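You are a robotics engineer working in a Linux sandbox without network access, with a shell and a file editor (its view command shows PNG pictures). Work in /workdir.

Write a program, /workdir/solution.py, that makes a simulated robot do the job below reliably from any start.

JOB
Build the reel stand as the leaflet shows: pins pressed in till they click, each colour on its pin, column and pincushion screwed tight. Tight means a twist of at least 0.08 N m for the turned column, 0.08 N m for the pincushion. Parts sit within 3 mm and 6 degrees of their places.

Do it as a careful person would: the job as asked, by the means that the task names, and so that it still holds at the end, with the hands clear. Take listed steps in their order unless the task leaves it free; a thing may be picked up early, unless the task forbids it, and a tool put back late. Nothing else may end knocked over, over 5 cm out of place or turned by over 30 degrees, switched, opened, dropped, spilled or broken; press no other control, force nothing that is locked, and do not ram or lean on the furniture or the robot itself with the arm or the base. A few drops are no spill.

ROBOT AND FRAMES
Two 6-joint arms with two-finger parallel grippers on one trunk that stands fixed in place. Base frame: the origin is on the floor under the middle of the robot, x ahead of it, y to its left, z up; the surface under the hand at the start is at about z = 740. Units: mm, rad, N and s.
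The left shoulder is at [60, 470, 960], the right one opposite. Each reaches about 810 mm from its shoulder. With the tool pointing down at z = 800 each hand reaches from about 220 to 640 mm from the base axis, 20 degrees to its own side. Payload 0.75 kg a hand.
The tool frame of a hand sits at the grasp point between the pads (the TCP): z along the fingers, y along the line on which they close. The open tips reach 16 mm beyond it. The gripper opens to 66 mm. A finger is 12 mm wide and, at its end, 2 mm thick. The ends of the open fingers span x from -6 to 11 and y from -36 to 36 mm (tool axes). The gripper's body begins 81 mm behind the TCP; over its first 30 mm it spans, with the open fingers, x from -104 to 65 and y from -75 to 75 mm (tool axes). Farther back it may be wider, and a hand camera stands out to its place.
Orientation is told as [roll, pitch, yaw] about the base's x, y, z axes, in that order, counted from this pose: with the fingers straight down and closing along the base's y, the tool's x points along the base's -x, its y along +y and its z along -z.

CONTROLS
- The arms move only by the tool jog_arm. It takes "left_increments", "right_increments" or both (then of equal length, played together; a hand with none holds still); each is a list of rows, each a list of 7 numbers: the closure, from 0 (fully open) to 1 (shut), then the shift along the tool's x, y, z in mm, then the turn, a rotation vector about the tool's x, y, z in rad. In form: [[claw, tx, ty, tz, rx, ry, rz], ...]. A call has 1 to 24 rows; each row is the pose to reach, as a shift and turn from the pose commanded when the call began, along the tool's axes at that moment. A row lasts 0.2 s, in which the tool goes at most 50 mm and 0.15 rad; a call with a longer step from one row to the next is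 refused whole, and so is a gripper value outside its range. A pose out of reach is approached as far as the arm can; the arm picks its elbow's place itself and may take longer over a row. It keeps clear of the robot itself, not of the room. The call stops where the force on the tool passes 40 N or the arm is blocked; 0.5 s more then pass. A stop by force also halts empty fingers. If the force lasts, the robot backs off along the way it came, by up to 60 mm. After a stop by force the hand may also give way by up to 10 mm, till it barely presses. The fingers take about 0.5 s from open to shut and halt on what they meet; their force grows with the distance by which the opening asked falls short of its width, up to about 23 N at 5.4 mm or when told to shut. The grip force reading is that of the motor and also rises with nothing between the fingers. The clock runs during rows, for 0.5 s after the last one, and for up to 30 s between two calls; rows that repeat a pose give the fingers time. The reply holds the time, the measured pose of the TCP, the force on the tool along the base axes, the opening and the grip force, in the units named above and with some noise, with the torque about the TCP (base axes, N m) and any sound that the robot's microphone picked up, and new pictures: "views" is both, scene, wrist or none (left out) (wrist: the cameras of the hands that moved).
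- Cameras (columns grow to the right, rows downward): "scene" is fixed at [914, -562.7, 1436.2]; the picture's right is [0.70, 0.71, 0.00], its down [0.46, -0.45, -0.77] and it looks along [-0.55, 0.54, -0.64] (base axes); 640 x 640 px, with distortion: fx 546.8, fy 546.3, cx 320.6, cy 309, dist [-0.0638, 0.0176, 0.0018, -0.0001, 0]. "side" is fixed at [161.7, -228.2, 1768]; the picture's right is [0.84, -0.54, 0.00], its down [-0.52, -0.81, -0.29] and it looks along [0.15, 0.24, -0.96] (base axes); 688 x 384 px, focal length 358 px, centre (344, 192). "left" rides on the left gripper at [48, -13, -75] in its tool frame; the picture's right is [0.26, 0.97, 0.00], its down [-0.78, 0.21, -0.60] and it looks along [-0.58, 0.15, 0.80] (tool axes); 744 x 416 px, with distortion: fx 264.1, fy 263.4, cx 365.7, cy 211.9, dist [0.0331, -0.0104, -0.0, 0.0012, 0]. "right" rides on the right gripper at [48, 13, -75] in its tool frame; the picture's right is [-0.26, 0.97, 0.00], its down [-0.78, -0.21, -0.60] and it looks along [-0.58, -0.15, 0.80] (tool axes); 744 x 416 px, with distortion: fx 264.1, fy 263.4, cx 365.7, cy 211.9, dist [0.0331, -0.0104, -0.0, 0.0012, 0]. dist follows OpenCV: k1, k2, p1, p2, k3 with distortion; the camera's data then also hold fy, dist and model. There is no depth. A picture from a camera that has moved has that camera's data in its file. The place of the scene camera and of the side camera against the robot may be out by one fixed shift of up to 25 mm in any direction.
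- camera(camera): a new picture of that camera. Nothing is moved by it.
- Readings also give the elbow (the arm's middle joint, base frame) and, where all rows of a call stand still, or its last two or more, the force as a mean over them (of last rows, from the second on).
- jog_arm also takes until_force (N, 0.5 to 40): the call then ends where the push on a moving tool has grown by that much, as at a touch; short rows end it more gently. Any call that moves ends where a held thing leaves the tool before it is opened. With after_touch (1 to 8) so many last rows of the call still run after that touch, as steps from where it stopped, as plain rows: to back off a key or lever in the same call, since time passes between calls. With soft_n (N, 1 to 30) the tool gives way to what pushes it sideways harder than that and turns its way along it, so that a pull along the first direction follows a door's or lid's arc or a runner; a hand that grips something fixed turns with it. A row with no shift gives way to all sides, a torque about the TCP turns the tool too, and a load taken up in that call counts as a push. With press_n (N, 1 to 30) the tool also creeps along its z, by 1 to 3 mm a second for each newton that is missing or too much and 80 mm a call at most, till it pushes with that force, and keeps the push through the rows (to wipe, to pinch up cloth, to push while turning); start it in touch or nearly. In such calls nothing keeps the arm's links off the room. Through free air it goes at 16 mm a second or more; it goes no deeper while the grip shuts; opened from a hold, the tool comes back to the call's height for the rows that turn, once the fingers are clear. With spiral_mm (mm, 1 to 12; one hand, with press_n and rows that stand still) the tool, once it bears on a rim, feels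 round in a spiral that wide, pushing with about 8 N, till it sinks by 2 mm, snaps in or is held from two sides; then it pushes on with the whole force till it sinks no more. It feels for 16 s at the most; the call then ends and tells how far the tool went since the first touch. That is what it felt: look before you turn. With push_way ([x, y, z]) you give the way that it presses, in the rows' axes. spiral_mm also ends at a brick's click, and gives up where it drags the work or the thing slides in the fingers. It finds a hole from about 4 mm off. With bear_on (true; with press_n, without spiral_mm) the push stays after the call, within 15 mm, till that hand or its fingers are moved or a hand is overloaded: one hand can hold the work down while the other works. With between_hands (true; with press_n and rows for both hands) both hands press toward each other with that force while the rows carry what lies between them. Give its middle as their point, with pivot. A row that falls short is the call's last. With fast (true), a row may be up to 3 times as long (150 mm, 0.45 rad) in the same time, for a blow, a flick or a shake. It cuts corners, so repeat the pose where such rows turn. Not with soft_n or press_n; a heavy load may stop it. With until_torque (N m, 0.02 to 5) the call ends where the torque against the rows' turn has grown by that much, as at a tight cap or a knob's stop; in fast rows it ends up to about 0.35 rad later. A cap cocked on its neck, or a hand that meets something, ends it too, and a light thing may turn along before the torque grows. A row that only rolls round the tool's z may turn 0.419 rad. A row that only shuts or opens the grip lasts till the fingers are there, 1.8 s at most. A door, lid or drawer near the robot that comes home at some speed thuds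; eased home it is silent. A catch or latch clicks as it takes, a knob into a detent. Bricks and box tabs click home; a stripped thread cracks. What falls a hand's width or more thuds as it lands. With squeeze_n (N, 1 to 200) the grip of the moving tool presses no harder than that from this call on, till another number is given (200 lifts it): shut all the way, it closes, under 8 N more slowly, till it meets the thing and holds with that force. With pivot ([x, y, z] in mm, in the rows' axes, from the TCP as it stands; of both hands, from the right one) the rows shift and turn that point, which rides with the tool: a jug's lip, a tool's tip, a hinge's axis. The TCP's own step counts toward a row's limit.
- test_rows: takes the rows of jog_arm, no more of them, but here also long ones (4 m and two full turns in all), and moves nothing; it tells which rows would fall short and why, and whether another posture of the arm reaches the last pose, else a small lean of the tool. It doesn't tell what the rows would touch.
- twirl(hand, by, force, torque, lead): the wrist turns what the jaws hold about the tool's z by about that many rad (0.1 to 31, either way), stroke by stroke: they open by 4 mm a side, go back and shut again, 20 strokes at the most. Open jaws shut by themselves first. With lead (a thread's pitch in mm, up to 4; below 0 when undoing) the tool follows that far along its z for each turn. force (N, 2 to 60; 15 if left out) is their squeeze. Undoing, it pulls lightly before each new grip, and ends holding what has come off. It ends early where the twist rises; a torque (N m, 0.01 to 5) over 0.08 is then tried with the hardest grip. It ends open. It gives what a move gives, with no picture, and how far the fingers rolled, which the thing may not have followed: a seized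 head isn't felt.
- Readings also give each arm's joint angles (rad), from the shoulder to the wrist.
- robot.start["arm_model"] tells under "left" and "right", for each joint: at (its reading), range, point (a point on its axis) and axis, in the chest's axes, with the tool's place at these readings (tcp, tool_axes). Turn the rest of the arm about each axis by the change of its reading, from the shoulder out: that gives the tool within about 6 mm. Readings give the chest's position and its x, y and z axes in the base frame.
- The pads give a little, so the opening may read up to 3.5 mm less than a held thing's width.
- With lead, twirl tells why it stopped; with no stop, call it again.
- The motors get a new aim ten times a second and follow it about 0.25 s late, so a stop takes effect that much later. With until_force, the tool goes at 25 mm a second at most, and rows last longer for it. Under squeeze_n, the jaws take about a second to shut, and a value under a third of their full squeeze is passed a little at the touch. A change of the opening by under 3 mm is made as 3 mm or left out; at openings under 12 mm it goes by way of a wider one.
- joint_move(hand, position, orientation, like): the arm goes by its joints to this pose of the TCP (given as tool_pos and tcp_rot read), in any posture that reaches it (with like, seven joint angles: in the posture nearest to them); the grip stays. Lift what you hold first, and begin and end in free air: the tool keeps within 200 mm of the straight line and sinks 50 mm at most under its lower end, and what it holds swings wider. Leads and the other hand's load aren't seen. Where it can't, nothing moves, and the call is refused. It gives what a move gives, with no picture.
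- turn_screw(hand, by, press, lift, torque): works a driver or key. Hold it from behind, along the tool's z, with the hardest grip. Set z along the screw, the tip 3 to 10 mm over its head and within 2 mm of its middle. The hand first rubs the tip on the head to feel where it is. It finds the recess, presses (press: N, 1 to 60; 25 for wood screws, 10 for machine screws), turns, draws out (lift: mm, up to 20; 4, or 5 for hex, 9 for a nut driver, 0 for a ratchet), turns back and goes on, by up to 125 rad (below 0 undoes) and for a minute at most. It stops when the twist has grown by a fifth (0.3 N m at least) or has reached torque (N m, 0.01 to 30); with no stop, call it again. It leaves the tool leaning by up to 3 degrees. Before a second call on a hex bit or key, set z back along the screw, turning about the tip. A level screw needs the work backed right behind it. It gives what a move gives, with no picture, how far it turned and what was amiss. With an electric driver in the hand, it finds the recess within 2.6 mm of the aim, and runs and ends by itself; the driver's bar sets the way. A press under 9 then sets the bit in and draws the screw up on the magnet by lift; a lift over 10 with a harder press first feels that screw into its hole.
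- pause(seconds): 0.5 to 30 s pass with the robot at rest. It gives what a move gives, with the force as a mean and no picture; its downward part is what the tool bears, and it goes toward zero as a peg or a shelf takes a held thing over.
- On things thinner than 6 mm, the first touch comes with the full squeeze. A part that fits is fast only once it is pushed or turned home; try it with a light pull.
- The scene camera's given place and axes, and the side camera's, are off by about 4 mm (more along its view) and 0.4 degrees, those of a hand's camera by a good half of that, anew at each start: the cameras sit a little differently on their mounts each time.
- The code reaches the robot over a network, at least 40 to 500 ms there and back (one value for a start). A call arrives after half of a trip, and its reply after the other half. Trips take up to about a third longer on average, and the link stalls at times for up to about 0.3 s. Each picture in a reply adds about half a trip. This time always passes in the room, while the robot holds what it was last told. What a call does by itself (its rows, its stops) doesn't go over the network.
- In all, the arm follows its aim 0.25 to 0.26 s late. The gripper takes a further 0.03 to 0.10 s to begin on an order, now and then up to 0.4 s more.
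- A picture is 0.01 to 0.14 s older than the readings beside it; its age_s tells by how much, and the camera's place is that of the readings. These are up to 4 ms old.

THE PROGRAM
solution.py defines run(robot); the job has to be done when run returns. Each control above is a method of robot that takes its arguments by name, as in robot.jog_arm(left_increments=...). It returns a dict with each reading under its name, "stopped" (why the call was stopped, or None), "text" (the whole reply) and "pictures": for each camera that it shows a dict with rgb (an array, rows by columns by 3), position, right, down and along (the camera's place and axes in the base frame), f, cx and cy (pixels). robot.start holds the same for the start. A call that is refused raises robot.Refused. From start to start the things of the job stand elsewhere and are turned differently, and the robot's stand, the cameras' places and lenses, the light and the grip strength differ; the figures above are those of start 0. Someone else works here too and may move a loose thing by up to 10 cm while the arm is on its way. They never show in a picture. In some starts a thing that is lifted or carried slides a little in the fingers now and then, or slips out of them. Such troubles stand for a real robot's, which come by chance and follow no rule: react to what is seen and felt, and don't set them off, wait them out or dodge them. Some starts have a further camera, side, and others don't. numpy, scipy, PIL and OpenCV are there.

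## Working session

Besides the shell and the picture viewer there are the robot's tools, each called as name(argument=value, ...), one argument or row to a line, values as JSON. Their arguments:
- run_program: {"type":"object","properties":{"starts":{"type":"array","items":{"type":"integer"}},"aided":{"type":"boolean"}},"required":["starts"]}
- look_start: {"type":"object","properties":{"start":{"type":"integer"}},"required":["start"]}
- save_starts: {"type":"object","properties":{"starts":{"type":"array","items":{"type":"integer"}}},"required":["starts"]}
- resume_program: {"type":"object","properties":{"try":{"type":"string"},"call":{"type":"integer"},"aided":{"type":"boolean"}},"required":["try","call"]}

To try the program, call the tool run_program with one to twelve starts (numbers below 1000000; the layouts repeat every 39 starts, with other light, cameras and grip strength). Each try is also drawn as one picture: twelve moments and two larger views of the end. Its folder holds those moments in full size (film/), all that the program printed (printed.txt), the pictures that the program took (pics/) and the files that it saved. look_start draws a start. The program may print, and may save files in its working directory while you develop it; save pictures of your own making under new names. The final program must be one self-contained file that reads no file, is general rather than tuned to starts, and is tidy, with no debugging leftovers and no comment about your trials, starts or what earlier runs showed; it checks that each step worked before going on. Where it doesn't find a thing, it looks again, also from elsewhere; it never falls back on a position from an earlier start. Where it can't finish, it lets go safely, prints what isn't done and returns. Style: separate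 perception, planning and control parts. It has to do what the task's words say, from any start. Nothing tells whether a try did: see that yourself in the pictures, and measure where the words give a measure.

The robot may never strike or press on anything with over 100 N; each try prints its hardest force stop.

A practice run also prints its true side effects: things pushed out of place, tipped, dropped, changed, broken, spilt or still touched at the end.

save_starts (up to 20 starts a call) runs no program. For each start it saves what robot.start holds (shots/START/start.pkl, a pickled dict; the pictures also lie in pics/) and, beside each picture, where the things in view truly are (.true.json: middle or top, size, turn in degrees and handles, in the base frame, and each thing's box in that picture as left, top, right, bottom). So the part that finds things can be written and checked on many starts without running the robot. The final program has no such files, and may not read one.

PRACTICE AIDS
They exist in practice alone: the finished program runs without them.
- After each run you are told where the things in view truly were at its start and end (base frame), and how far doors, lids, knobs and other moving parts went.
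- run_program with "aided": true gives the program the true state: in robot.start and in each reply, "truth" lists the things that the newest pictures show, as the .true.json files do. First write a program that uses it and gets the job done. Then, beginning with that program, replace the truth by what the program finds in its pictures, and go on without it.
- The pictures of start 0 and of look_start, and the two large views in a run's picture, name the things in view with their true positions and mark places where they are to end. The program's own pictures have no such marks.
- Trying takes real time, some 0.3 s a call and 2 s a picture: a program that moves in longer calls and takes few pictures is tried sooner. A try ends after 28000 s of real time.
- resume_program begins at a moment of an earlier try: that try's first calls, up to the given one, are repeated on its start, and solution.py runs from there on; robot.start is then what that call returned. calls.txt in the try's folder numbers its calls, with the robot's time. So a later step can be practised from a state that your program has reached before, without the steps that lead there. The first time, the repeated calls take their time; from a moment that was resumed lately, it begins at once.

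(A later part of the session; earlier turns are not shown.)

run_program(
  starts=[370,371,372,373,374,375,376,377,378,379,380,381],
  aided=true,
)

```text
start 370: the program ran to its end; ended at 322 s after 104 calls; force stops 0; side effects: none; picture: runs/046_start370/film.png
truly, at the start (base frame, mm): large reel middle [273.0, -64.0, 764.0], turned 95.0 degrees; large reel middle [304.0, 25.0, 767.0], turned 6.0 degrees; large reel middle [472.0, 60.0, 767.0], turned 122.0 degrees; large reel middle [401.0, 95.0, 767.0], turned 51.0 degrees; small reel middle [363.0, -532.0, 754.0], turned -73.0 degrees; small reel middle [294.0, -398.0, 760.0], turned 116.0 degrees; small reel middle [603.0, -285.0, 760.0], turned -5.0 degrees; upper tier middle [522.0, -500.0, 765.0], turned -23.0 degrees; silver thimble middle [297.0, -240.0, 757.0], turned 28.0 degrees; reel pin middle [543.0, 175.0, 774.0], turned -90.0 degrees; reel pin middle [543.0, 120.0, 774.0], turned -90.0 degrees; reel pin middle [543.0, 65.0, 774.0], turned -90.0 degrees; reel pin middle [543.0, 10.0, 774.0], turned -90.0 degrees; turned column middle [548.0, -280.0, 807.0], turned -90.0 degrees; pincushion middle [371.0, -46.0, 766.0], turned 81.0 degrees; stand parts board middle [448.0, -140.0, 749.0], turned -90.0 degrees
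truly, at the end (base frame, mm): large reel middle [273.0, -64.0, 764.0], turned 95.0 degrees; large reel middle [304.0, 25.0, 767.0], turned 6.0 degrees; large reel middle [472.0, 60.0, 767.0], turned 122.0 degrees; large reel middle [401.0, 95.0, 767.0], turned 51.0 degrees; small reel middle [363.0, -532.0, 754.0], turned -73.0 degrees; small reel middle [603.0, -285.0, 760.0], turned -5.0 degrees; upper tier middle [522.0, -500.0, 765.0], turned -23.0 degrees; silver thimble middle [297.0, -240.0, 757.0], turned 28.0 degrees; reel pin middle [543.0, 175.0, 774.0], turned -90.0 degrees; reel pin middle [543.0, 120.0, 774.0], turned -90.0 degrees; reel pin middle [543.0, 65.0, 774.0], turned -90.0 degrees; reel pin middle [555.0, -55.0, 759.0], turned -124.0 degrees; turned column middle [548.0, -280.0, 807.0], turned -90.0 degrees; pincushion middle [371.0, -46.0, 766.0], turned 81.0 degrees; stand foot middle [493.0, -140.0, 760.0], turned -90.0 degrees; stand parts board middle [448.0, -140.0, 749.0], turned -90.0 degrees
pin: it slipped out
pin: the pin 4 cannot be put there as it is held
pin: no grip brings the pin 4 to its place
pin: no grip brings the pin 4 to its place
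pin: no grip brings the pin 4 to its place
pin: no grip brings the pin 4 to its place
RESULT pin 0.15 False 5

start 371: the program ran to its end; ended at 296 s after 84 calls; force stops 0; side effects: none; picture: runs/046_start371/film.png
truly, at the start (base frame, mm): large reel middle [278.0, 105.0, 767.0], turned 43.0 degrees; large reel middle [373.0, 128.0, 767.0], turned -141.0 degrees; large reel middle [276.0, -151.0, 767.0], turned 121.0 degrees; large reel middle [326.0, 197.0, 767.0], turned 70.0 degrees; small reel middle [423.0, -374.0, 760.0], turned -28.0 degrees; small reel middle [350.0, -439.0, 760.0], turned -11.0 degrees; small reel middle [281.0, -228.0, 760.0], turned -128.0 degrees; upper tier middle [488.0, -495.0, 765.0], turned 9.0 degrees; silver thimble middle [451.0, 1.0, 757.0], turned -43.0 degrees; reel pin middle [493.0, 175.0, 774.0], turned -90.0 degrees; reel pin middle [493.0, 120.0, 774.0], turned -90.0 degrees; reel pin middle [493.0, 65.0, 774.0], turned -90.0 degrees; reel pin middle [493.0, 10.0, 774.0], turned -90.0 degrees; turned column middle [498.0, -280.0, 807.0], turned -90.0 degrees; pincushion middle [319.0, -63.0, 766.0], turned 88.0 degrees; stand parts board middle [398.0, -140.0, 749.0], turned -90.0 degrees
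truly, at the end (base frame, mm): large reel middle [278.0, 105.0, 767.0], turned 43.0 degrees; large reel middle [373.0, 128.0, 767.0], turned -141.0 degrees; large reel middle [276.0, -151.0, 767.0], turned 121.0 degrees; large reel middle [326.0, 197.0, 767.0], turned 70.0 degrees; small reel middle [423.0, -374.0, 760.0], turned -28.0 degrees; small reel middle [350.0, -439.0, 760.0], turned -11.0 degrees; small reel middle [281.0, -228.0, 760.0], turned -128.0 degrees; upper tier middle [488.0, -495.0, 765.0], turned 9.0 degrees; silver thimble middle [376.0, 17.0, 757.0], turned -40.0 degrees; reel pin middle [493.0, 175.0, 774.0], turned -90.0 degrees; reel pin middle [493.0, 120.0, 774.0], turned -90.0 degrees; reel pin middle [493.0, 65.0, 774.0], turned -90.0 degrees; reel pin middle [591.0, -52.0, 743.0], turned 5.0 degrees; turned column middle [498.0, -280.0, 807.0], turned -90.0 degrees; pincushion middle [319.0, -63.0, 766.0], turned 88.0 degrees; stand foot middle [443.0, -140.0, 760.0], turned -90.0 degrees
pin: it slipped out
pin: the fingers missed the pin 4
pin: the fingers missed the pin 4
pin: no grip brings the pin 4 to its place
pin: no grip brings the pin 4 to its place
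pin: no grip brings the pin 4 to its place
RESULT pin 0.25 False 5

start 372: the program ran to its end; ended at 310 s after 92 calls; force stops 0; side effects: none; picture: runs/046_start372/film.png
truly, at the start (base frame, mm): large reel middle [447.0, 9.0, 767.0], turned 92.0 degrees; large reel middle [220.0, 101.0, 764.0], turned 105.0 degrees; large reel middle [352.0, 7.0, 767.0], turned 96.0 degrees; large reel middle [280.0, 29.0, 767.0], turned 154.0 degrees; small reel middle [350.0, -530.0, 760.0], turned -70.0 degrees; small reel middle [303.0, -446.0, 760.0], turned -74.0 degrees; small reel middle [358.0, -338.0, 760.0], turned -52.0 degrees; upper tier middle [485.0, -420.0, 765.0], turned -104.0 degrees; silver thimble middle [295.0, -343.0, 757.0], turned 2.0 degrees; reel pin middle [493.0, 125.0, 774.0], turned -90.0 degrees; reel pin middle [493.0, 70.0, 774.0], turned -90.0 degrees; reel pin middle [493.0, 15.0, 774.0], turned -90.0 degrees; reel pin middle [493.0, -40.0, 774.0], turned -90.0 degrees; turned column middle [498.0, -330.0, 807.0], turned -90.0 degrees; pincushion middle [317.0, -97.0, 766.0], turned 136.0 degrees; stand foot middle [443.0, -190.0, 760.0], turned -90.0 degrees
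truly, at the end (base frame, mm): large reel middle [447.0, 9.0, 767.0], turned 92.0 degrees; large reel middle [220.0, 101.0, 764.0], turned 104.0 degrees; large reel middle [352.0, 7.0, 767.0], turned 96.0 degrees; large reel middle [280.0, 29.0, 767.0], turned 154.0 degrees; small reel middle [350.0, -530.0, 760.0], turned -70.0 degrees; small reel middle [303.0, -446.0, 760.0], turned -74.0 degrees; small reel middle [358.0, -338.0, 760.0], turned -52.0 degrees; upper tier middle [485.0, -420.0, 765.0], turned -104.0 degrees; silver thimble middle [295.0, -343.0, 757.0], turned 2.0 degrees; reel pin middle [493.0, 125.0, 774.0], turned -90.0 degrees; reel pin middle [493.0, 70.0, 774.0], turned -90.0 degrees; reel pin middle [493.0, 15.0, 774.0], turned -90.0 degrees; reel pin middle [488.0, -235.0, 791.0], turned -118.0 degrees; turned column middle [498.0, -330.0, 807.0], turned -90.0 degrees; pincushion middle [317.0, -97.0, 766.0], turned 136.0 degrees; stand foot middle [443.0, -190.0, 760.0], turned -90.0 degrees
pin: it slipped out
RESULT pin 0.35 True 1

start 373: the program ran to its end; ended at 227 s after 76 calls; force stops 0; side effects: none; picture: runs/046_start373/film.png
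truly, at the start (base frame, mm): large reel middle [372.0, 262.0, 767.0], turned -73.0 degrees; large reel middle [431.0, 215.0, 767.0], turned 169.0 degrees; large reel middle [271.0, 268.0, 764.0], turned -49.0 degrees; large reel middle [368.0, 203.0, 767.0], turned 163.0 degrees; small reel middle [397.0, -292.0, 760.0], turned -9.0 degrees; small reel middle [428.0, -209.0, 760.0], turned -31.0 degrees; small reel middle [504.0, 138.0, 760.0], turned -80.0 degrees; upper tier middle [546.0, -237.0, 765.0], turned -70.0 degrees; silver thimble middle [316.0, -160.0, 757.0], turned -83.0 degrees; reel pin middle [543.0, 325.0, 774.0], turned -90.0 degrees; reel pin middle [543.0, 270.0, 774.0], turned -90.0 degrees; reel pin middle [543.0, 215.0, 774.0], turned -90.0 degrees; reel pin middle [543.0, 160.0, 774.0], turned -90.0 degrees; turned column middle [548.0, -130.0, 807.0], turned -90.0 degrees; pincushion middle [348.0, -18.0, 766.0], turned -164.0 degrees; stand parts board middle [448.0, 10.0, 749.0], turned -90.0 degrees
truly, at the end (base frame, mm): large reel middle [372.0, 262.0, 767.0], turned -73.0 degrees; large reel middle [431.0, 215.0, 767.0], turned 169.0 degrees; large reel middle [271.0, 268.0, 764.0], turned -49.0 degrees; large reel middle [368.0, 203.0, 767.0], turned 163.0 degrees; small reel middle [397.0, -292.0, 760.0], turned -9.0 degrees; small reel middle [428.0, -209.0, 760.0], turned -31.0 degrees; small reel middle [504.0, 138.0, 760.0], turned -80.0 degrees; upper tier middle [546.0, -237.0, 765.0], turned -70.0 degrees; silver thimble middle [316.0, -160.0, 757.0], turned -83.0 degrees; reel pin middle [543.0, 325.0, 774.0], turned -90.0 degrees; reel pin middle [543.0, 270.0, 774.0], turned -90.0 degrees; reel pin middle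 [543.0, 215.0, 774.0], turned -90.0 degrees; reel pin middle [579.0, 24.0, 749.0], turned -21.0 degrees; turned column middle [548.0, -130.0, 807.0], turned -90.0 degrees; pincushion middle [348.0, -18.0, 766.0], turned -164.0 degrees; stand foot middle [493.0, 10.0, 760.0], turned -90.0 degrees
pin: it slipped out
pin: no grip brings the pin 2 to its place
pin: no grip brings the pin 2 to its place
pin: no grip brings the pin 2 to its place
pin: no grip brings the pin 2 to its place
pin: no grip brings the pin 2 to its place
RESULT pin 0.45 False 5

start 374: the program ran to its end; ended at 229 s after 67 calls; force stops 0; side effects: none; picture: runs/046_start374/film.png
truly, at the start (base frame, mm): large reel middle [449.0, 231.0, 767.0], turned -90.0 degrees; large reel middle [279.0, 210.0, 765.0], turned -138.0 degrees; large reel middle [481.0, 175.0, 767.0], turned -52.0 degrees; large reel middle [313.0, 337.0, 767.0], turned -29.0 degrees; small reel middle [326.0, -257.0, 760.0], turned -32.0 degrees; small reel middle [485.0, -400.0, 760.0], turned -70.0 degrees; small reel middle [352.0, -99.0, 760.0], turned 110.0 degrees; upper tier middle [328.0, -429.0, 764.0], turned 141.0 degrees; silver thimble middle [427.0, -198.0, 757.0], turned 180.0 degrees; reel pin middle [543.0, 275.0, 774.0], turned -90.0 degrees; reel pin middle [543.0, 220.0, 774.0], turned -90.0 degrees; reel pin middle [543.0, 165.0, 774.0], turned -90.0 degrees; reel pin middle [543.0, 110.0, 774.0], turned -90.0 degrees; turned column middle [548.0, -180.0, 807.0], turned -90.0 degrees; pincushion middle [378.0, 122.0, 766.0], turned -75.0 degrees; stand parts board middle [448.0, -40.0, 749.0], turned -90.0 degrees
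truly, at the end (base frame, mm): large reel middle [449.0, 231.0, 767.0], turned -90.0 degrees; large reel middle [279.0, 210.0, 765.0], turned -138.0 degrees; large reel middle [481.0, 175.0, 767.0], turned -52.0 degrees; large reel middle [313.0, 337.0, 767.0], turned -29.0 degrees; small reel middle [326.0, -257.0, 760.0], turned -32.0 degrees; small reel middle [485.0, -400.0, 760.0], turned -70.0 degrees; small reel middle [352.0, -99.0, 760.0], turned 110.0 degrees; upper tier middle [328.0, -429.0, 764.0], turned 141.0 degrees; silver thimble middle [427.0, -198.0, 757.0], turned 180.0 degrees; reel pin middle [543.0, 275.0, 774.0], turned -90.0 degrees; reel pin middle [538.0, -85.0, 791.0], turned 30.0 degrees; reel pin middle [543.0, 165.0, 774.0], turned -90.0 degrees; reel pin middle [543.0, 110.0, 774.0], turned -90.0 degrees; turned column middle [548.0, -180.0, 807.0], turned -90.0 degrees; pincushion middle [378.0, 122.0, 766.0], turned -75.0 degrees; stand foot middle [493.0, -40.0, 760.0], turned -90.0 degrees
pin: it slipped out
RESULT pin 0.55 True 1

start 375: the program ran to its end; ended at 296 s after 91 calls; force stops 0; side effects: none; picture: runs/046_start375/film.png
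truly, at the start (base frame, mm): large reel middle [294.0, 121.0, 767.0], turned -119.0 degrees; large reel middle [474.0, 103.0, 767.0], turned 4.0 degrees; large reel middle [271.0, -22.0, 764.0], turned 73.0 degrees; large reel middle [395.0, 319.0, 767.0], turned 54.0 degrees; small reel middle [332.0, -380.0, 760.0], turned 168.0 degrees; small reel middle [623.0, -232.0, 754.0], turned 113.0 degrees; small reel middle [483.0, 60.0, 760.0], turned 94.0 degrees; upper tier middle [450.0, -398.0, 765.0], turned 165.0 degrees; silver thimble middle [407.0, -219.0, 757.0], turned 29.0 degrees; reel pin middle [543.0, 275.0, 774.0], turned -90.0 degrees; reel pin middle [543.0, 220.0, 774.0], turned -90.0 degrees; reel pin middle [543.0, 165.0, 774.0], turned -90.0 degrees; reel pin middle [543.0, 110.0, 774.0], turned -90.0 degrees; turned column middle [548.0, -180.0, 807.0], turned -90.0 degrees; pincushion middle [390.0, 109.0, 766.0], turned -132.0 degrees; stand parts board middle [448.0, -40.0, 749.0], turned -90.0 degrees
truly, at the end (base frame, mm): large reel middle [294.0, 121.0, 767.0], turned -119.0 degrees; large reel middle [474.0, 103.0, 767.0], turned 4.0 degrees; large reel middle [271.0, -22.0, 764.0], turned 73.0 degrees; large reel middle [395.0, 319.0, 767.0], turned 54.0 degrees; small reel middle [332.0, -380.0, 760.0], turned 168.0 degrees; small reel middle [623.0, -232.0, 754.0], turned 113.0 degrees; small reel middle [483.0, 60.0, 760.0], turned 94.0 degrees; upper tier middle [450.0, -398.0, 765.0], turned 165.0 degrees; silver thimble middle [407.0, -219.0, 757.0], turned 29.0 degrees; reel pin middle [543.0, 275.0, 774.0], turned -90.0 degrees; reel pin middle [543.0, 220.0, 774.0], turned -90.0 degrees; reel pin middle [539.0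, -85.0, 791.0], turned -173.0 degrees; reel pin middle [543.0, 110.0, 774.0], turned -90.0 degrees; turned column middle [548.0, -180.0, 807.0], turned -90.0 degrees; pincushion middle [390.0, 109.0, 766.0], turned -132.0 degrees; stand foot middle [494.0, -40.0, 760.0], turned -90.0 degrees
pin: it slipped out
pin: the fingers missed the pin 2
RESULT pin 0.65 True 2

start 376: the program ran to its end; ended at 273 s after 84 calls; force stops 0; side effects: none; picture: runs/046_start376/film.png
truly, at the start (base frame, mm): large reel middle [354.0, 283.0, 767.0], turned 155.0 degrees; large reel middle [463.0, 279.0, 767.0], turned -151.0 degrees; large reel middle [479.0, 114.0, 767.0], turned -95.0 degrees; large reel middle [540.0, 256.0, 767.0], turned 123.0 degrees; small reel middle [368.0, -374.0, 760.0], turned -136.0 degrees; small reel middle [361.0, -290.0, 760.0], turned 163.0 degrees; small reel middle [525.0, -229.0, 760.0], turned -85.0 degrees; upper tier middle [525.0, -361.0, 765.0], turned 123.0 degrees; silver thimble middle [377.0, -74.0, 757.0], turned -41.0 degrees; reel pin middle [593.0, 225.0, 774.0], turned -90.0 degrees; reel pin middle [593.0, 170.0, 774.0], turned -90.0 degrees; reel pin middle [593.0, 115.0, 774.0], turned -90.0 degrees; reel pin middle [593.0, 60.0, 774.0], turned -90.0 degrees; turned column middle [598.0, -230.0, 807.0], turned -90.0 degrees; pincushion middle [407.0, 71.0, 766.0], turned 71.0 degrees; stand parts board middle [498.0, -90.0, 749.0], turned -90.0 degrees
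truly, at the end (base frame, mm): large reel middle [354.0, 283.0, 767.0], turned 155.0 degrees; large reel middle [463.0, 279.0, 767.0], turned -151.0 degrees; large reel middle [479.0, 114.0, 767.0], turned -95.0 degrees; large reel middle [540.0, 256.0, 767.0], turned 123.0 degrees; small reel middle [368.0, -374.0, 760.0], turned -136.0 degrees; small reel middle [361.0, -290.0, 760.0], turned 163.0 degrees; small reel middle [525.0, -229.0, 760.0], turned -85.0 degrees; upper tier middle [525.0, -361.0, 765.0], turned 123.0 degrees; silver thimble middle [377.0, -74.0, 757.0], turned -41.0 degrees; reel pin middle [593.0, 225.0, 774.0], turned -90.0 degrees; reel pin middle [593.0, 170.0, 774.0], turned -90.0 degrees; reel pin middle [422.0, 39.0, 749.0], turned 4.0 degrees; reel pin middle [593.0, 60.0, 774.0], turned -90.0 degrees; turned column middle [598.0, -230.0, 807.0], turned -90.0 degrees; pincushion middle [407.0, 71.0, 766.0], turned 71.0 degrees; stand parts board middle [498.0, -90.0, 749.0], turned -90.0 degrees
pin: it slipped out
pin: the pin 4 is not where it was
pin: the fingers missed the pin 4
pin: no grip brings the pin 4 to its place
pin: no grip brings the pin 4 to its place
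pin: no grip brings the pin 4 to its place
RESULT pin 0.2 False 5

start 377: the program ran to its end; ended at 232 s after 69 calls; force stops 0; side effects: none; picture: runs/046_start377/film.png
truly, at the start (base frame, mm): large reel middle [388.0, 237.0, 767.0], turned -90.0 degrees; large reel middle [374.0, 5.0, 767.0], turned -22.0 degrees; large reel middle [342.0, 137.0, 767.0], turned 38.0 degrees; large reel middle [455.0, 279.0, 767.0], turned -33.0 degrees; small reel middle [466.0, -490.0, 751.0], turned -173.0 degrees; small reel middle [485.0, -313.0, 760.0], turned -117.0 degrees; small reel middle [427.0, -143.0, 760.0], turned 93.0 degrees; upper tier middle [396.0, -349.0, 765.0], turned -169.0 degrees; silver thimble middle [348.0, -149.0, 757.0], turned -171.0 degrees; reel pin middle [593.0, 225.0, 774.0], turned -90.0 degrees; reel pin middle [593.0, 170.0, 774.0], turned -90.0 degrees; reel pin middle [593.0, 115.0, 774.0], turned -90.0 degrees; reel pin middle [593.0, 60.0, 774.0], turned -90.0 degrees; turned column middle [598.0, -230.0, 807.0], turned -90.0 degrees; pincushion middle [420.0, -83.0, 766.0], turned -111.0 degrees; stand parts board middle [498.0, -90.0, 749.0], turned -90.0 degrees
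truly, at the end (base frame, mm): large reel middle [388.0, 237.0, 767.0], turned -90.0 degrees; large reel middle [374.0, 5.0, 767.0], turned -22.0 degrees; large reel middle [342.0, 137.0, 767.0], turned 38.0 degrees; large reel middle [455.0, 279.0, 767.0], turned -33.0 degrees; small reel middle [466.0, -490.0, 751.0], turned -173.0 degrees; small reel middle [485.0, -313.0, 760.0], turned -117.0 degrees; small reel middle [427.0, -143.0, 760.0], turned 93.0 degrees; upper tier middle [396.0, -349.0, 765.0], turned -169.0 degrees; silver thimble middle [348.0, -149.0, 757.0], turned -171.0 degrees; reel pin middle [593.0, 225.0, 774.0], turned -90.0 degrees; reel pin middle [593.0, 170.0, 774.0], turned -90.0 degrees; reel pin middle [593.0, 115.0, 774.0], turned -90.0 degrees; reel pin middle [588.0, -135.0, 791.0], turned -26.0 degrees; turned column middle [598.0, -230.0, 807.0], turned -90.0 degrees; pincushion middle [420.0, -83.0, 766.0], turned -111.0 degrees; stand foot middle [543.0, -90.0, 760.0], turned -90.0 degrees
pin: it slipped out
RESULT pin 0.3 True 1

start 378: the program ran to its end; ended at 271 s after 71 calls; force stops 0; side effects: none; picture: runs/046_start378/film.png
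truly, at the start (base frame, mm): large reel middle [315.0, 13.0, 767.0], turned -23.0 degrees; large reel middle [501.0, 181.0, 767.0], turned 156.0 degrees; large reel middle [458.0, 69.0, 767.0], turned -167.0 degrees; large reel middle [359.0, 130.0, 767.0], turned 25.0 degrees; small reel middle [296.0, -488.0, 760.0], turned 176.0 degrees; small reel middle [382.0, -439.0, 760.0], turned -77.0 degrees; small reel middle [414.0, -306.0, 760.0], turned 155.0 degrees; upper tier middle [498.0, -511.0, 765.0], turned -112.0 degrees; silver thimble middle [483.0, -73.0, 757.0], turned -136.0 degrees; reel pin middle [543.0, 125.0, 774.0], turned -90.0 degrees; reel pin middle [543.0, 70.0, 774.0], turned -90.0 degrees; reel pin middle [543.0, 15.0, 774.0], turned -90.0 degrees; reel pin middle [543.0, -40.0, 774.0], turned -90.0 degrees; turned column middle [548.0, -330.0, 807.0], turned -90.0 degrees; pincushion middle [375.0, -191.0, 766.0], turned -148.0 degrees; stand parts board middle [448.0, -190.0, 749.0], turned -90.0 degrees
truly, at the end (base frame, mm): large reel middle [315.0, 13.0, 767.0], turned -23.0 degrees; large reel middle [501.0, 181.0, 767.0], turned 156.0 degrees; large reel middle [458.0, 69.0, 767.0], turned -167.0 degrees; large reel middle [359.0, 130.0, 767.0], turned 25.0 degrees; small reel middle [296.0, -488.0, 760.0], turned 176.0 degrees; small reel middle [382.0, -439.0, 760.0], turned -77.0 degrees; small reel middle [414.0, -306.0, 760.0], turned 155.0 degrees; upper tier middle [498.0, -511.0, 765.0], turned -112.0 degrees; silver thimble middle [483.0, -73.0, 757.0], turned -136.0 degrees; reel pin middle [543.0, 125.0, 774.0], turned -90.0 degrees; reel pin middle [543.0, 70.0, 774.0], turned -90.0 degrees; reel pin middle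 [543.0, 15.0, 774.0], turned -90.0 degrees; reel pin middle [539.0, -232.0, 775.0], turned 147.0 degrees; turned column middle [548.0, -330.0, 807.0], turned -90.0 degrees; pincushion middle [375.0, -191.0, 766.0], turned -148.0 degrees; stand foot middle [493.0, -190.0, 760.0], turned -90.0 degrees
pin: it slipped out
pin: no grip brings the pin 4 to its place
pin: no grip brings the pin 4 to its place
pin: no grip brings the pin 4 to its place
pin: no grip brings the pin 4 to its place
pin: no grip brings the pin 4 to its place
RESULT pin 0.75 False 5

start 379: the program ran to its end; ended at 309 s after 101 calls; force stops 0; side effects: none; picture: runs/046_start379/film.png
truly, at the start (base frame, mm): large reel middle [288.0, 300.0, 765.0], turned 130.0 degrees; large reel middle [403.0, 85.0, 767.0], turned 134.0 degrees; large reel middle [503.0, 181.0, 767.0], turned 131.0 degrees; large reel middle [310.0, 114.0, 767.0], turned 97.0 degrees; small reel middle [357.0, -431.0, 760.0], turned 140.0 degrees; small reel middle [302.0, -420.0, 760.0], turned 13.0 degrees; small reel middle [265.0, -279.0, 751.0], turned 81.0 degrees; upper tier middle [481.0, -355.0, 765.0], turned -113.0 degrees; silver thimble middle [482.0, -205.0, 757.0], turned -170.0 degrees; reel pin middle [543.0, 225.0, 774.0], turned -90.0 degrees; reel pin middle [543.0, 170.0, 774.0], turned -90.0 degrees; reel pin middle [543.0, 115.0, 774.0], turned -90.0 degrees; reel pin middle [543.0, 60.0, 774.0], turned -90.0 degrees; turned column middle [548.0, -230.0, 807.0], turned -90.0 degrees; pincushion middle [348.0, -78.0, 766.0], turned 44.0 degrees; stand parts board middle [448.0, -90.0, 749.0], turned -90.0 degrees
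truly, at the end (base frame, mm): large reel middle [288.0, 300.0, 765.0], turned 130.0 degrees; large reel middle [403.0, 85.0, 767.0], turned 134.0 degrees; large reel middle [503.0, 181.0, 767.0], turned 131.0 degrees; large reel middle [310.0, 114.0, 767.0], turned 97.0 degrees; small reel middle [357.0, -431.0, 760.0], turned 140.0 degrees; small reel middle [302.0, -420.0, 760.0], turned 13.0 degrees; small reel middle [265.0, -279.0, 751.0], turned 81.0 degrees; upper tier middle [481.0, -355.0, 765.0], turned -113.0 degrees; silver thimble middle [482.0, -205.0, 757.0], turned -170.0 degrees; reel pin middle [543.0, 225.0, 774.0], turned -90.0 degrees; reel pin middle [543.0, 170.0, 774.0], turned -90.0 degrees; reel pin middle [543.0, 115.0, 774.0], turned -90.0 degrees; reel pin middle [538.0, -135.0, 791.0], turned -101.0 degrees; turned column middle [548.0, -230.0, 807.0], turned -90.0 degrees; pincushion middle [348.0, -78.0, 766.0], turned 44.0 degrees; stand foot middle [493.0, -90.0, 760.0], turned -90.0 degrees
pin: it slipped out
RESULT pin 0.5 True 1

start 380: the program ran to its end; ended at 375 s after 93 calls; force stops 0; side effects: none; picture: runs/046_start380/film.png
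truly, at the start (base frame, mm): large reel middle [343.0, 182.0, 767.0], turned 89.0 degrees; large reel middle [440.0, 311.0, 767.0], turned 150.0 degrees; large reel middle [379.0, 315.0, 767.0], turned -105.0 degrees; large reel middle [331.0, -57.0, 767.0], turned 119.0 degrees; small reel middle [320.0, -403.0, 760.0], turned -76.0 degrees; small reel middle [396.0, -357.0, 760.0], turned -172.0 degrees; small reel middle [400.0, -186.0, 760.0], turned -159.0 degrees; upper tier middle [505.0, -379.0, 765.0], turned -77.0 degrees; silver thimble middle [299.0, 59.0, 757.0], turned 110.0 degrees; reel pin middle [543.0, 275.0, 774.0], turned -90.0 degrees; reel pin middle [543.0, 220.0, 774.0], turned -90.0 degrees; reel pin middle [543.0, 165.0, 774.0], turned -90.0 degrees; reel pin middle [543.0, 110.0, 774.0], turned -90.0 degrees; turned column middle [548.0, -180.0, 807.0], turned -90.0 degrees; pincushion middle [453.0, 99.0, 766.0], turned -141.0 degrees; stand parts board middle [448.0, -40.0, 749.0], turned -90.0 degrees
truly, at the end (base frame, mm): large reel middle [343.0, 182.0, 767.0], turned 89.0 degrees; large reel middle [440.0, 311.0, 767.0], turned 150.0 degrees; large reel middle [320.0, 240.0, 767.0], turned -75.0 degrees; large reel middle [331.0, -57.0, 767.0], turned 119.0 degrees; small reel middle [320.0, -403.0, 760.0], turned -76.0 degrees; small reel middle [396.0, -357.0, 760.0], turned -172.0 degrees; small reel middle [400.0, -186.0, 760.0], turned -159.0 degrees; upper tier middle [505.0, -379.0, 765.0], turned -77.0 degrees; silver thimble middle [299.0, 59.0, 757.0], turned 110.0 degrees; reel pin middle [456.0, 84.0, 749.0], turned 82.0 degrees; turned column middle [548.0, -180.0, 807.0], turned -90.0 degrees; pincushion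 middle [453.0, 100.0, 766.0], turned -140.0 degrees; stand parts board middle [448.0, -40.0, 749.0], turned -90.0 degrees; stand foot middle [493.0, -40.0, 760.0], turned -90.0 degrees; reel stand leaflet middle [752.0, 44.0, 873.0], turned -89.0 degrees; teal stitched napkin middle [636.0, 552.0, 741.0], its own corners [[768.0, 430.0, 741.0], [759.0, 674.0, 742.0], [513.0, 668.0, 741.0], [521.0, 424.0, 743.0]], 100% lying open
pin: it slipped out
pin: no grip brings the pin 3 to its place
pin: no grip brings the pin 3 to its place
pin: no grip brings the pin 3 to its place
pin: no grip brings the pin 3 to its place
pin: no grip brings the pin 3 to its place
RESULT pin 0.6 False 5

start 381: the program ran to its end; ended at 249 s after 72 calls; force stops 0; side effects: none; picture: runs/046_start381/film.png
truly, at the start (base frame, mm): large reel middle [326.0, -82.0, 764.0], turned -102.0 degrees; large reel middle [497.0, 89.0, 767.0], turned 75.0 degrees; large reel middle [324.0, 118.0, 764.0], turned -150.0 degrees; large reel middle [439.0, 278.0, 767.0], turned -26.0 degrees; small reel middle [585.0, -450.0, 760.0], turned -8.0 degrees; small reel middle [463.0, -422.0, 760.0], turned 79.0 degrees; small reel middle [466.0, -253.0, 760.0], turned -30.0 degrees; upper tier middle [603.0, -342.0, 765.0], turned 3.0 degrees; silver thimble middle [518.0, -208.0, 757.0], turned 123.0 degrees; reel pin middle [593.0, 225.0, 774.0], turned -90.0 degrees; reel pin middle [593.0, 170.0, 774.0], turned -90.0 degrees; reel pin middle [593.0, 115.0, 774.0], turned -90.0 degrees; reel pin middle [593.0, 60.0, 774.0], turned -90.0 degrees; turned column middle [598.0, -230.0, 807.0], turned -90.0 degrees; pincushion middle [474.0, 25.0, 766.0], turned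 13.0 degrees; stand parts board middle [498.0, -90.0, 749.0], turned -90.0 degrees
truly, at the end (base frame, mm): large reel middle [326.0, -82.0, 764.0], turned -102.0 degrees; large reel middle [497.0, 89.0, 767.0], turned 75.0 degrees; large reel middle [324.0, 118.0, 764.0], turned -150.0 degrees; large reel middle [439.0, 278.0, 767.0], turned -26.0 degrees; small reel middle [585.0, -450.0, 760.0], turned -8.0 degrees; small reel middle [463.0, -422.0, 760.0], turned 79.0 degrees; small reel middle [466.0, -253.0, 760.0], turned -30.0 degrees; upper tier middle [603.0, -342.0, 765.0], turned 3.0 degrees; silver thimble middle [518.0, -208.0, 757.0], turned 123.0 degrees; reel pin middle [593.0, 225.0, 774.0], turned -90.0 degrees; reel pin middle [593.0, 170.0, 774.0], turned -90.0 degrees; reel pin middle [593.0, 115.0, 774.0], turned -90.0 degrees; reel pin middle [588.0, -135.0, 791.0], turned -143.0 degrees; turned column middle [598.0, -230.0, 807.0], turned -90.0 degrees; pincushion middle [474.0, 25.0, 766.0], turned 13.0 degrees; stand foot middle [543.0, -90.0, 760.0], turned -90.0 degrees
pin: it slipped out
RESULT pin 0.4 True 1
```

```bash
cd /workdir; for s in 370 371 373 376 378 380 375; do echo "=== $s"; sed -n '/DROP/,$p' runs/046_start$s/dev.log | grep -E "TRUTH|PRINT|examine|DROP|>> plan|track_pin|>> sink|support| lower | pick " | grep -vE "\[ *50\. +(315|260|205|150)\. +2[78]" | cut -c1-175 | awk '!seen[$0]++' | head -$([ $s = 370 ] && echo 44 || echo 22); done
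```

```text
=== 370
DROP pin 4 at [ 57. 116.  52.]
PRINT pin: it slipped out
TRUTH reel pin [57. 87. 13.] tilt 69 yaw -125
>> plan pin 4 cost 15.6 right pitch 13 to [-100.  -228.5    3. ] 3.1s
>> examine [56.91 87.52 11.56] err[-0.1  0.5 -1.4] tilt 111/69 yaw 5/-125 axis [-0.05  0.93 -0.35] views 3 odds [0.2  0.22 0.25] 1.7s
>> plan pin 4 cost 16.0 left pitch 29 to [-79.85 129.85   3.  ] 4.2s
support pin 4 0.8
#38 t144 pick l err[ 0.3 -1.8  2.3] F[-3  3  1] open20.4
#40 t147 pick l err[ 0.6  0.5 -0.3] F[ 1 -2 -2] open4.5
#41 t149 pick l err[ 0.7 -1.9  2.1] F[ 4 -5 -2] open4.5
track_pin touched False d[0. 0. 0.] 0.0 err[ 0.2 -0.4 -0.3] tilt 111/69 yaw -86/-124
>> plan_put cost inf pitch 9 arc 0 0.0s
PRINT pin: the pin 4 cannot be put there as it is held
TRUTH reel pin [58. 86. 56.] tilt 69 yaw -124
>> plan_put cost inf pitch -80 arc 0 0.0s
>> plan pin 4 cost inf  0.7s
>> examine [62.03 83.89 12.52] err[ 0.  -1.1 -0.5] tilt 110/68 yaw 3/-124 axis [-0.03  0.94 -0.34] views 3 odds [0.17 0.5  0.29] 1.7s
PRINT pin: no grip brings the pin 4 to its place
TRUTH reel pin [62. 85. 13.] tilt 68 yaw -124
>> examine [61.89 84.28 13.03] err[-0.1 -0.7  0. ] tilt 111/68 yaw 2/-124 axis [-0.03  0.93 -0.36] views 3 odds [0.19 0.43 0.17] 1.6s
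>> examine [61.94 84.88 12.21] err[-0.1 -0.1 -0.8] tilt 112/68 yaw 3/-124 axis [-0.04  0.93 -0.37] views 3 odds [0.08 0.33 0.2 ] 1.5s
>> plan pin 4 cost inf  0.6s
>> plan pin 4 cost inf  0.5s
>> examine [61.99 85.78 11.96] err[-0.   0.8 -1. ] tilt 112/68 yaw 3/-124 axis [-0.04  0.92 -0.38] views 3 odds [0.08 0.37 0.17] 1.2s
=== 371
DROP pin 4 at [66. 83. 58.]
PRINT pin: it slipped out
TRUTH reel pin [63. 66. 19.] tilt 90 yaw -174
>> plan pin 4 cost inf  0.6s
>> examine [63.25 65.7  18.49] err[ 0.2 -0.3 -0.5] tilt 89/90 yaw 6/-174 axis [-0.1   0.99  0.02] views 3 odds [ 0.18  0.02 -0.  ] 1.2s
>> plan pin 4 cost 15.7 left pitch 25 to [-71.5 150.    3. ] 3.7s
support pin 4 0.8
#36 t148 pick l err[ 2.5 -0.7  3.5] F[-3  2  3] open20.1
PRINT pin: the fingers missed the pin 4
TRUTH reel pin [140.  87.  -3.] tilt 90 yaw 5
>> plan pin 4 cost 14.9 right pitch -0 to [-120.15  170.15    3.  ] 2.9s
>> examine [139.3   87.45  -2.83] err[-0.7  0.4  0.2] tilt 90/90 yaw -175/5 axis [ 0.09 -1.   -0.01] views 2 odds [0.23 0.13] 1.3s
>> plan pin 4 cost 13.9 right pitch 9 to [-120.15  170.15    3.  ] 3.3s
#54 t210 pick r err[1.1 0.1 2.2] F[-6 -4  5] open20.1
TRUTH reel pin [148.  88.  -3.] tilt 90 yaw 5
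>> examine [147.13  88.27  -2.61] err[-0.9  0.3  0.4] tilt 91/90 yaw -175/5 axis [ 0.09 -1.   -0.01] views 2 odds [0.28 0.11] 1.2s
PRINT pin: no grip brings the pin 4 to its place
>> examine [147.14  88.71  -2.91] err[-0.9  0.7  0.1] tilt 90/90 yaw -176/5 axis [ 0.07 -1.    0.  ] views 2 odds [0.25 0.17] 1.2s
>> examine [147.02  88.76  -2.77] err[-1.   0.8  0.2] tilt 90/90 yaw -176/5 axis [ 0.07 -1.    0.01] views 2 odds [0.25 0.17] 1.2s
=== 373
DROP pin 2 at [63. 53. 62.]
PRINT pin: it slipped out
TRUTH reel pin [86. 14.  3.] tilt 90 yaw -21
>> plan pin 2 cost inf  0.6s
>> examine [85.63 12.99  8.12] err[-0.4 -1.   5.1] tilt 79/90 yaw -18/-21 axis [0.38 0.9  0.19] views 3 odds [ 0.22  0.24 -0.02] 1.3s
PRINT pin: no grip brings the pin 2 to its place
>> examine [85.34 13.27  7.02] err[-0.7 -0.7  4. ] tilt 81/90 yaw -19/-21 axis [0.37 0.92 0.15] views 3 odds [ 0.08  0.12 -0.1 ] 1.3s
>> examine [85.42 13.36  5.92] err[-0.6 -0.6  2.9] tilt 84/90 yaw -19/-21 axis [0.37 0.92 0.11] views 3 odds [ 0.16  0.24 -0.26] 1.3s
>> examine [84.85 13.33  4.01] err[-1.1 -0.7  1. ] tilt 88/90 yaw -21/-21 axis [0.36 0.93 0.04] views 3 odds [ 0.02  0.14 -0.13] 1.3s
>> plan pin 2 cost inf  0.5s
>> examine [85.14 13.28  4.78] err[-0.9 -0.7  1.8] tilt 86/90 yaw -20/-21 axis [0.37 0.93 0.07] views 3 odds [ 0.1   0.21 -0.06] 1.3s
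=== 376
DROP pin 4 at [ 43. 169.  83.]
PRINT pin: it slipped out
TRUTH reel pin [-121.  129.    3.] tilt 90 yaw 4
>> plan pin 4 cost 5.8 left pitch 30 to [-44.88  44.71  16.07] 0.7s
>> examine [ 44.95 203.84  29.19] err[-5.1 53.8  1.2] tilt 14/0 yaw -0/-90 axis [-0.24 -0.05  0.97] views 3 odds [-0.   -0.12  0.  ] 1.4s
>> plan pin 4 cost 6.9 left pitch 25 to [-44.97  44.57  16.08] 0.7s
support pin 4 0.0
PRINT pin: the pin 4 is not where it was
>> plan pin 4 cost 9.5 left pitch 20 to [ 50. 205.   0.] 0.8s
>> examine [-118.48  125.21   16.25] err[ 2.5 -3.8 13.2] tilt 120/90 yaw 179/4 axis [-0.02 -0.87 -0.5 ] views 3 odds [ 0.23 -0.36  0.33] 1.1s
>> plan pin 4 cost 8.8 right pitch 30 to [-100.  -271.5    3. ] 1.7s
support pin 4 0.29
support pin 4 0.23
#49 t172 pick r err[ 0.7 -0.7 -0.2] F[-2 -2  2] open19.9
PRINT pin: the fingers missed the pin 4
>> plan pin 4 cost 8.9 left pitch -0 to [-146.5  100.     3. ] 0.5s
>> examine [-120.79  129.17    2.99] err[ 0.2  0.2 -0. ] tilt 90/90 yaw -176/4 axis [ 0.08 -1.    0.  ] views 3 odds [0.62 1.12 0.78] 1.2s
>> plan pin 4 cost inf  0.7s
PRINT pin: no grip brings the pin 4 to its place
>> plan pin 4 cost 8.9 left pitch -0 to [-146.5  100.     3. ] 0.6s
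>> examine [-120.44  128.7     2.51] err[ 0.6 -0.3 -0.5] tilt 89/90 yaw -176/4 axis [ 0.07 -1.    0.01] views 3 odds [0.65 1.08 0.87] 1.2s
>> examine [-120.39  129.28    2.8 ] err[ 0.6  0.3 -0.2] tilt 90/90 yaw -176/4 axis [ 0.07 -1.    0.  ] views 3 odds [0.55 1.11 0.85] 1.2s
=== 378
DROP pin 4 at [ 57. -25.  67.]
PRINT pin: it slipped out
TRUTH reel pin [ 46. -42.  29.] tilt 90 yaw 147
>> plan pin 4 cost inf  0.7s
>> examine [ 45.61 -41.5   29.16] err[-0.4  0.5  0.2] tilt 89/90 yaw 147/147 axis [-0.54 -0.84  0.01] views 3 odds [ 0.02  0.64 -0.12] 1.5s
PRINT pin: no grip brings the pin 4 to its place
>> plan pin 4 cost inf  0.6s
>> examine [ 45.62 -41.48  29.28] err[-0.4  0.5  0.3] tilt 89/90 yaw 147/147 axis [-0.54 -0.84  0.01] views 3 odds [ 0.1   0.71 -0.01] 1.6s
>> examine [ 45.51 -41.41  29.21] err[-0.5  0.6  0.2] tilt 90/90 yaw 148/147 axis [-0.54 -0.84 -0.01] views 3 odds [0.03 0.52 0.  ] 1.5s
>> examine [ 45.65 -41.19  29.33] err[-0.3  0.8  0.3] tilt 91/90 yaw 148/147 axis [-0.54 -0.84 -0.01] views 3 odds [ 0.05  0.51 -0.  ] 1.6s
>> examine [ 45.76 -41.2   29.17] err[-0.2  0.8  0.2] tilt 89/90 yaw 147/147 axis [-0.54 -0.84  0.01] views 3 odds [ 0.06  0.7  -0.08] 1.5s
=== 380
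DROP pin 3 at [-7. 80. 73.]
PRINT pin: it slipped out
TRUTH reel pin [-37. 124.   3.] tilt 90 yaw 82
>> plan pin 3 cost inf  0.8s
>> examine [-36.16 123.44   3.02] err[ 0.8 -0.6  0. ] tilt 90/90 yaw 84/82 axis [-0.99  0.14 -0.01] views 3 odds [ 0.22 -0.11  0.21] 1.5s
PRINT pin: no grip brings the pin 3 to its place
>> plan pin 3 cost inf  0.6s
>> examine [-155.56  220.37   26.67] err[-118.6   96.4   23.7] tilt 35/90 yaw -6/82 axis [-0.46 -0.36  0.81] views 3 odds [ 0.04  0.14 -0.01] 1.1s
>> plan pin 3 cost inf  0.4s
>> examine [-110.68  341.85   29.58] err[-160.7   26.8    1.6] tilt 2/0 yaw 0/-90 axis [ 0.04 -0.    1.  ] views 3 odds [-0.03  0.01  0.01] 0.9s
>> plan pin 3 cost inf  0.5s
>> examine [-36.25 123.49   3.09] err[ 0.8 -0.5  0.1] tilt 90/90 yaw 83/82 axis [-0.99  0.14 -0.  ] views 3 odds [0.69 0.15 0.12] 1.1s
>> examine [-156.04  220.94   25.99] err[-119.    96.9   23. ] tilt 35/90 yaw -6/82 axis [-0.44 -0.37  0.82] views 3 odds [ 0.11  0.11 -0.01] 0.8s
>> plan pin 3 cost inf  0.3s
=== 375
DROP pin 2 at [-8. 80. 73.]
PRINT pin: it slipped out
TRUTH reel pin [-10.   7.  19.] tilt 90 yaw 131
>> plan pin 2 cost inf  0.7s
>> examine [-9.88  7.58 19.04] err[0.1 0.6 0. ] tilt 92/90 yaw 134/131 axis [-0.75 -0.66 -0.04] views 3 odds [ 1.05  0.49 -0.14] 1.7s
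>> plan pin 2 cost 16.1 right pitch -15 to [ -40.15 -179.85    3.  ] 5.9s
support pin 2 0.8
#39 t158 pick r err[ 1.2 -0.1  3.2] F[-3 -3  4] open20.6
PRINT pin: the fingers missed the pin 2
TRUTH reel pin [-14.  12.  19.] tilt 90 yaw -49
>> plan pin 2 cost 11.1 left pitch 10 to [-111.5  100.     3. ] 1.0s
>> examine [-14.85  15.15  18.29] err[ 1.1  1.1 -0.7] tilt 90/90 yaw 131/131 axis [-0.75 -0.66  0.01] views 3 odds [0.23 0.28 0.03] 1.6s
>> plan pin 2 cost 8.2 right pitch -33 to [ 45.9  -44.77  16.03] 0.6s
#56 t216 pick r err[0.9 1.  3.4] F[-3 -5  5] open19.5
#58 t219 pick r err[-0.5 -0.8 -2. ] F[ 1  2 -4] open4.6
#59 t221 pick r err[ 0.5  0.3 -1.1] F[ 1  0 -2] open4.6
track_pin touched False d[0. 0. 0.] 0.0 err[ 0.4 -0.5 -1.1] tilt 90/91 yaw -142/133
>> plan_put cost 1.6 pitch 55 arc 0 0.0s
track_pin touched False d[-0.  -0.  -0.9] 0.0 err[-0.2 -0.1 -0.9] tilt 0/2 yaw -30/-178
track_pin touched False d[0. 0. 0.] 0.0 err[ 0.1 -0.5 -1.2] tilt 0/2 yaw -30/-177
>> sink pin 2 miss[ 0.62 -0.44 -0.38] entry 8.6 0.0s
TRUTH reel pin [ 46. -45.  45.] tilt 0 yaw -173
```

```bash
cd /workdir; ls; ls dev | head -80; cat build.sh; md5sum dev/solution_045.py solution.py; wc -l src/* ; diff -rq src dev/src_045
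```

```text
build.sh
dev
mon.sh
pics
runs
shots
solution.py
src
start0
tools_m.py
v
ba.pkl
ba.py
ba2.json
ba2.py
brief.sh
c1.py
cap.py
carries.py
common.py
data.py
drift.py
drop.py
drop2.py
e1.py
e2.py
edit.py
f1.py
f2.py
f3.py
f4.py
f5.py
fb.py
finger.pkl
fric.py
g1.py
g2.py
g3.py
g4.py
g5.py
g6.py
geo.py
gf.py
hook.py
hp1.pkl
hp1.py
hp2.pkl
hp2.py
hp3.py
hp4.pkl
hp4.py
hp5.py
hp6.py
hp7.py
hp8.py
hp9.py
hpc.py
jumps.py
k1.py
kerr.pkl
kerr.py
kerr2.pkl
kerr2.py
lean1.py
lf.py
lf2.py
lg.sh
lib0.py
lib1.py
mat.npy
mb.sh
mock.py
mont.py
names.py
p1.py
p2.py
p306.py
p306b.py
pd1.py
pd2.py
pd3.py
pd4.py
pinlog.py
pins.py
pl.sh
plans.py
ps1.pkl
ps1.py
ps2.py
q1.py
q2.py
#!/bin/bash
# build.sh [dev files...]: joins the parts into solution.py
cd /workdir
python - "$@" <<'P'
import sys,glob
s='\n\n'.join(open(f).read() for f in sorted(glob.glob('src/[a-z]_*.py')))
for f in sys.argv[1:]: s+='\n\n'+open(f).read()
open('solution.py','w').write(s)
P
python -c "import ast;ast.parse(open('/workdir/solution.py').read())" && wc -l solution.py
f0ae58b1c3d50bd89a2bc65a3b5fcf60  dev/solution_045.py
607ea682a844deb7bcf867c4903c0a56  solution.py
    89 src/a_basics.py
   337 src/b_models.py
   861 src/c_perception.py
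   301 src/d_planning.py
   196 src/e_control.py
   702 src/f_job.py
  2486 total
Files src/c_perception.py and dev/src_045/c_perception.py differ
Files src/f_job.py and dev/src_045/f_job.py differ
```

```bash
cd /workdir; cp dev/solution_045.py solution.py; md5sum solution.py; diff dev/src_045/c_perception.py src/c_perception.py; diff dev/src_045/f_job.py src/f_job.py
```

```text
f0ae58b1c3d50bd89a2bc65a3b5fcf60  solution.py
582c582
<     if part.shiny or part.slim:
---
>     if part.shiny:
661a662,701
> 
> 
> def yellowness(picture):
>     return np.float32(np.clip(-hue(picture.rgb)[..., 1], -1, .7))
> 
> 
> def trace_pin(pin, pictures):
>     """Moves a loose pin to where the pictures show a yellow rod nearby, be it upright, flat or leaning."""
>     images, stations = [yellowness(picture) for picture in pictures], np.linspace(-1, 1, 19) * (pin.height / 2 + 2)
>     weights, sampler = np.r_[-2, np.ones(len(stations) - 2), -2] / len(stations), np.random.default_rng(0)
>     ends, cov = carry(pin.T, [0 * UP, pin.height * UP]).ravel(), 8. ** 2 * np.eye(6)
>     for _ in range(16):
>         trials = sampler.multivariate_normal(ends, cov, 1500)
>         axes = unit(trials[:, 3:] - trials[:, :3])[:, None]
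>         points = (trials[:, 3:] + trials[:, :3])[:, None] / 2 + axes * stations[:, None]
>         afloat = (points[..., 2] - floor_at(points))[:, 1:-1].min(1) - pin.radius
>         score = -.01 * np.abs(afloat)
>         for picture, image in zip(pictures, images):
>             across = unit(np.cross(axes, points - picture.eye))
>             a, b, c, d, e = (picture.sample(picture.project(points + across * out * pin.radius), image)
>                              for out in (-1.5, -.6, 0, .6, 1.5))
>             score = score + np.clip((b + c + d) / 3 - np.maximum(a, e), 0, .6) @ weights
>         best = trials[np.argsort(-score)[:60]]
>         ends, cov = best.mean(0), .8 * np.cov(best.T) + .2 * cov
>     axis = unit(ends[3:] - ends[:3])
>     pin.T = pose(swing(UP, axis), (ends[3:] + ends[:3] - pin.height * axis) / 2)
> 
> 
> def taper_odds(picture, pin):
>     """Above zero if the outlines of a lying pin's ends fit its pose better than they would end for end."""
>     image, odds = yellowness(picture), 0.
>     for end in carry(pin.T, np.outer((2, pin.height - 2), UP)):
>         step = picture.f / norm(end - picture.eye) / 4
>         uv = picture.project(end) + step * plane(*[np.arange(-28, 29)] * 2, 0)[..., :2]
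>         for sign, T in ((1, pin.T), (-1, pin.flipped(pin.T))) if picture.shows(uv).mean() > .6 else ():
>             outline = np.float32(picture.render([Body(pin.name, pin.solids, T)], uv[8:-8, 8:-8])[1] == 0)
>             match = cv2.matchTemplate(picture.sample(uv, image), cv2.GaussianBlur(outline, (0, 0), 1 / step),
>                                       cv2.TM_CCOEFF_NORMED).max()
>             odds -= sign * np.log(1.001 - match ** 2)
>     return odds
175a176,186
>     def examine(self, pin):
>         """Looks closely at a loose pin from several sides, to see how it rests and which end is its top."""
>         self.pictures = []
>         for distance in (160, 160, 170, 200, 240):
>             if len(self.pictures) < 3:
>                 self.view(pin.middle, distance, avoid=[picture.eye for picture in self.pictures])
>         trace_pin(pin, self.pictures)
>         rise = pin.T[2, 2]
>         if (rise if abs(rise) > .9 else sum(taper_odds(picture, pin) for picture in self.pictures)) < 0:
>             pin.T = pin.flipped(pin.T)
> 
190c201
<         if part.slim and part in self.places:
---
>         if part.slim:
192c203
<             part.T = self.places[part].T
---
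>             part.T = self.places[part].T if part in self.places else part.T
208c219
<         if part in self.places:
---
>         if part in self.places or part.slim:
213c224
<         witnesses = clearest(self.pictures, part, spot, others) if part.shiny or part.slim else []
---
>         witnesses = clearest(self.pictures, part, spot, others) if part.shiny else []
215c226
<         if share < (.12 if part.slim else .27):
---
>         if share < .27:
254a266,267
>         if part.slim and abs(part.T[2, 2]) < .5:
>             arm.lower(3)
393a407,408
>             if part.slim and part not in self.places:
>                 self.examine(part)
528c543,544
<             self.set_in(min(spare, key=lambda pin: self.plan(pin, socket).cost), socket)
---
>             fallen = [pin for pin in spare if pin not in self.places]
>             self.set_in(min(fallen or spare, key=lambda pin: self.plan(pin, socket).cost), socket)
```

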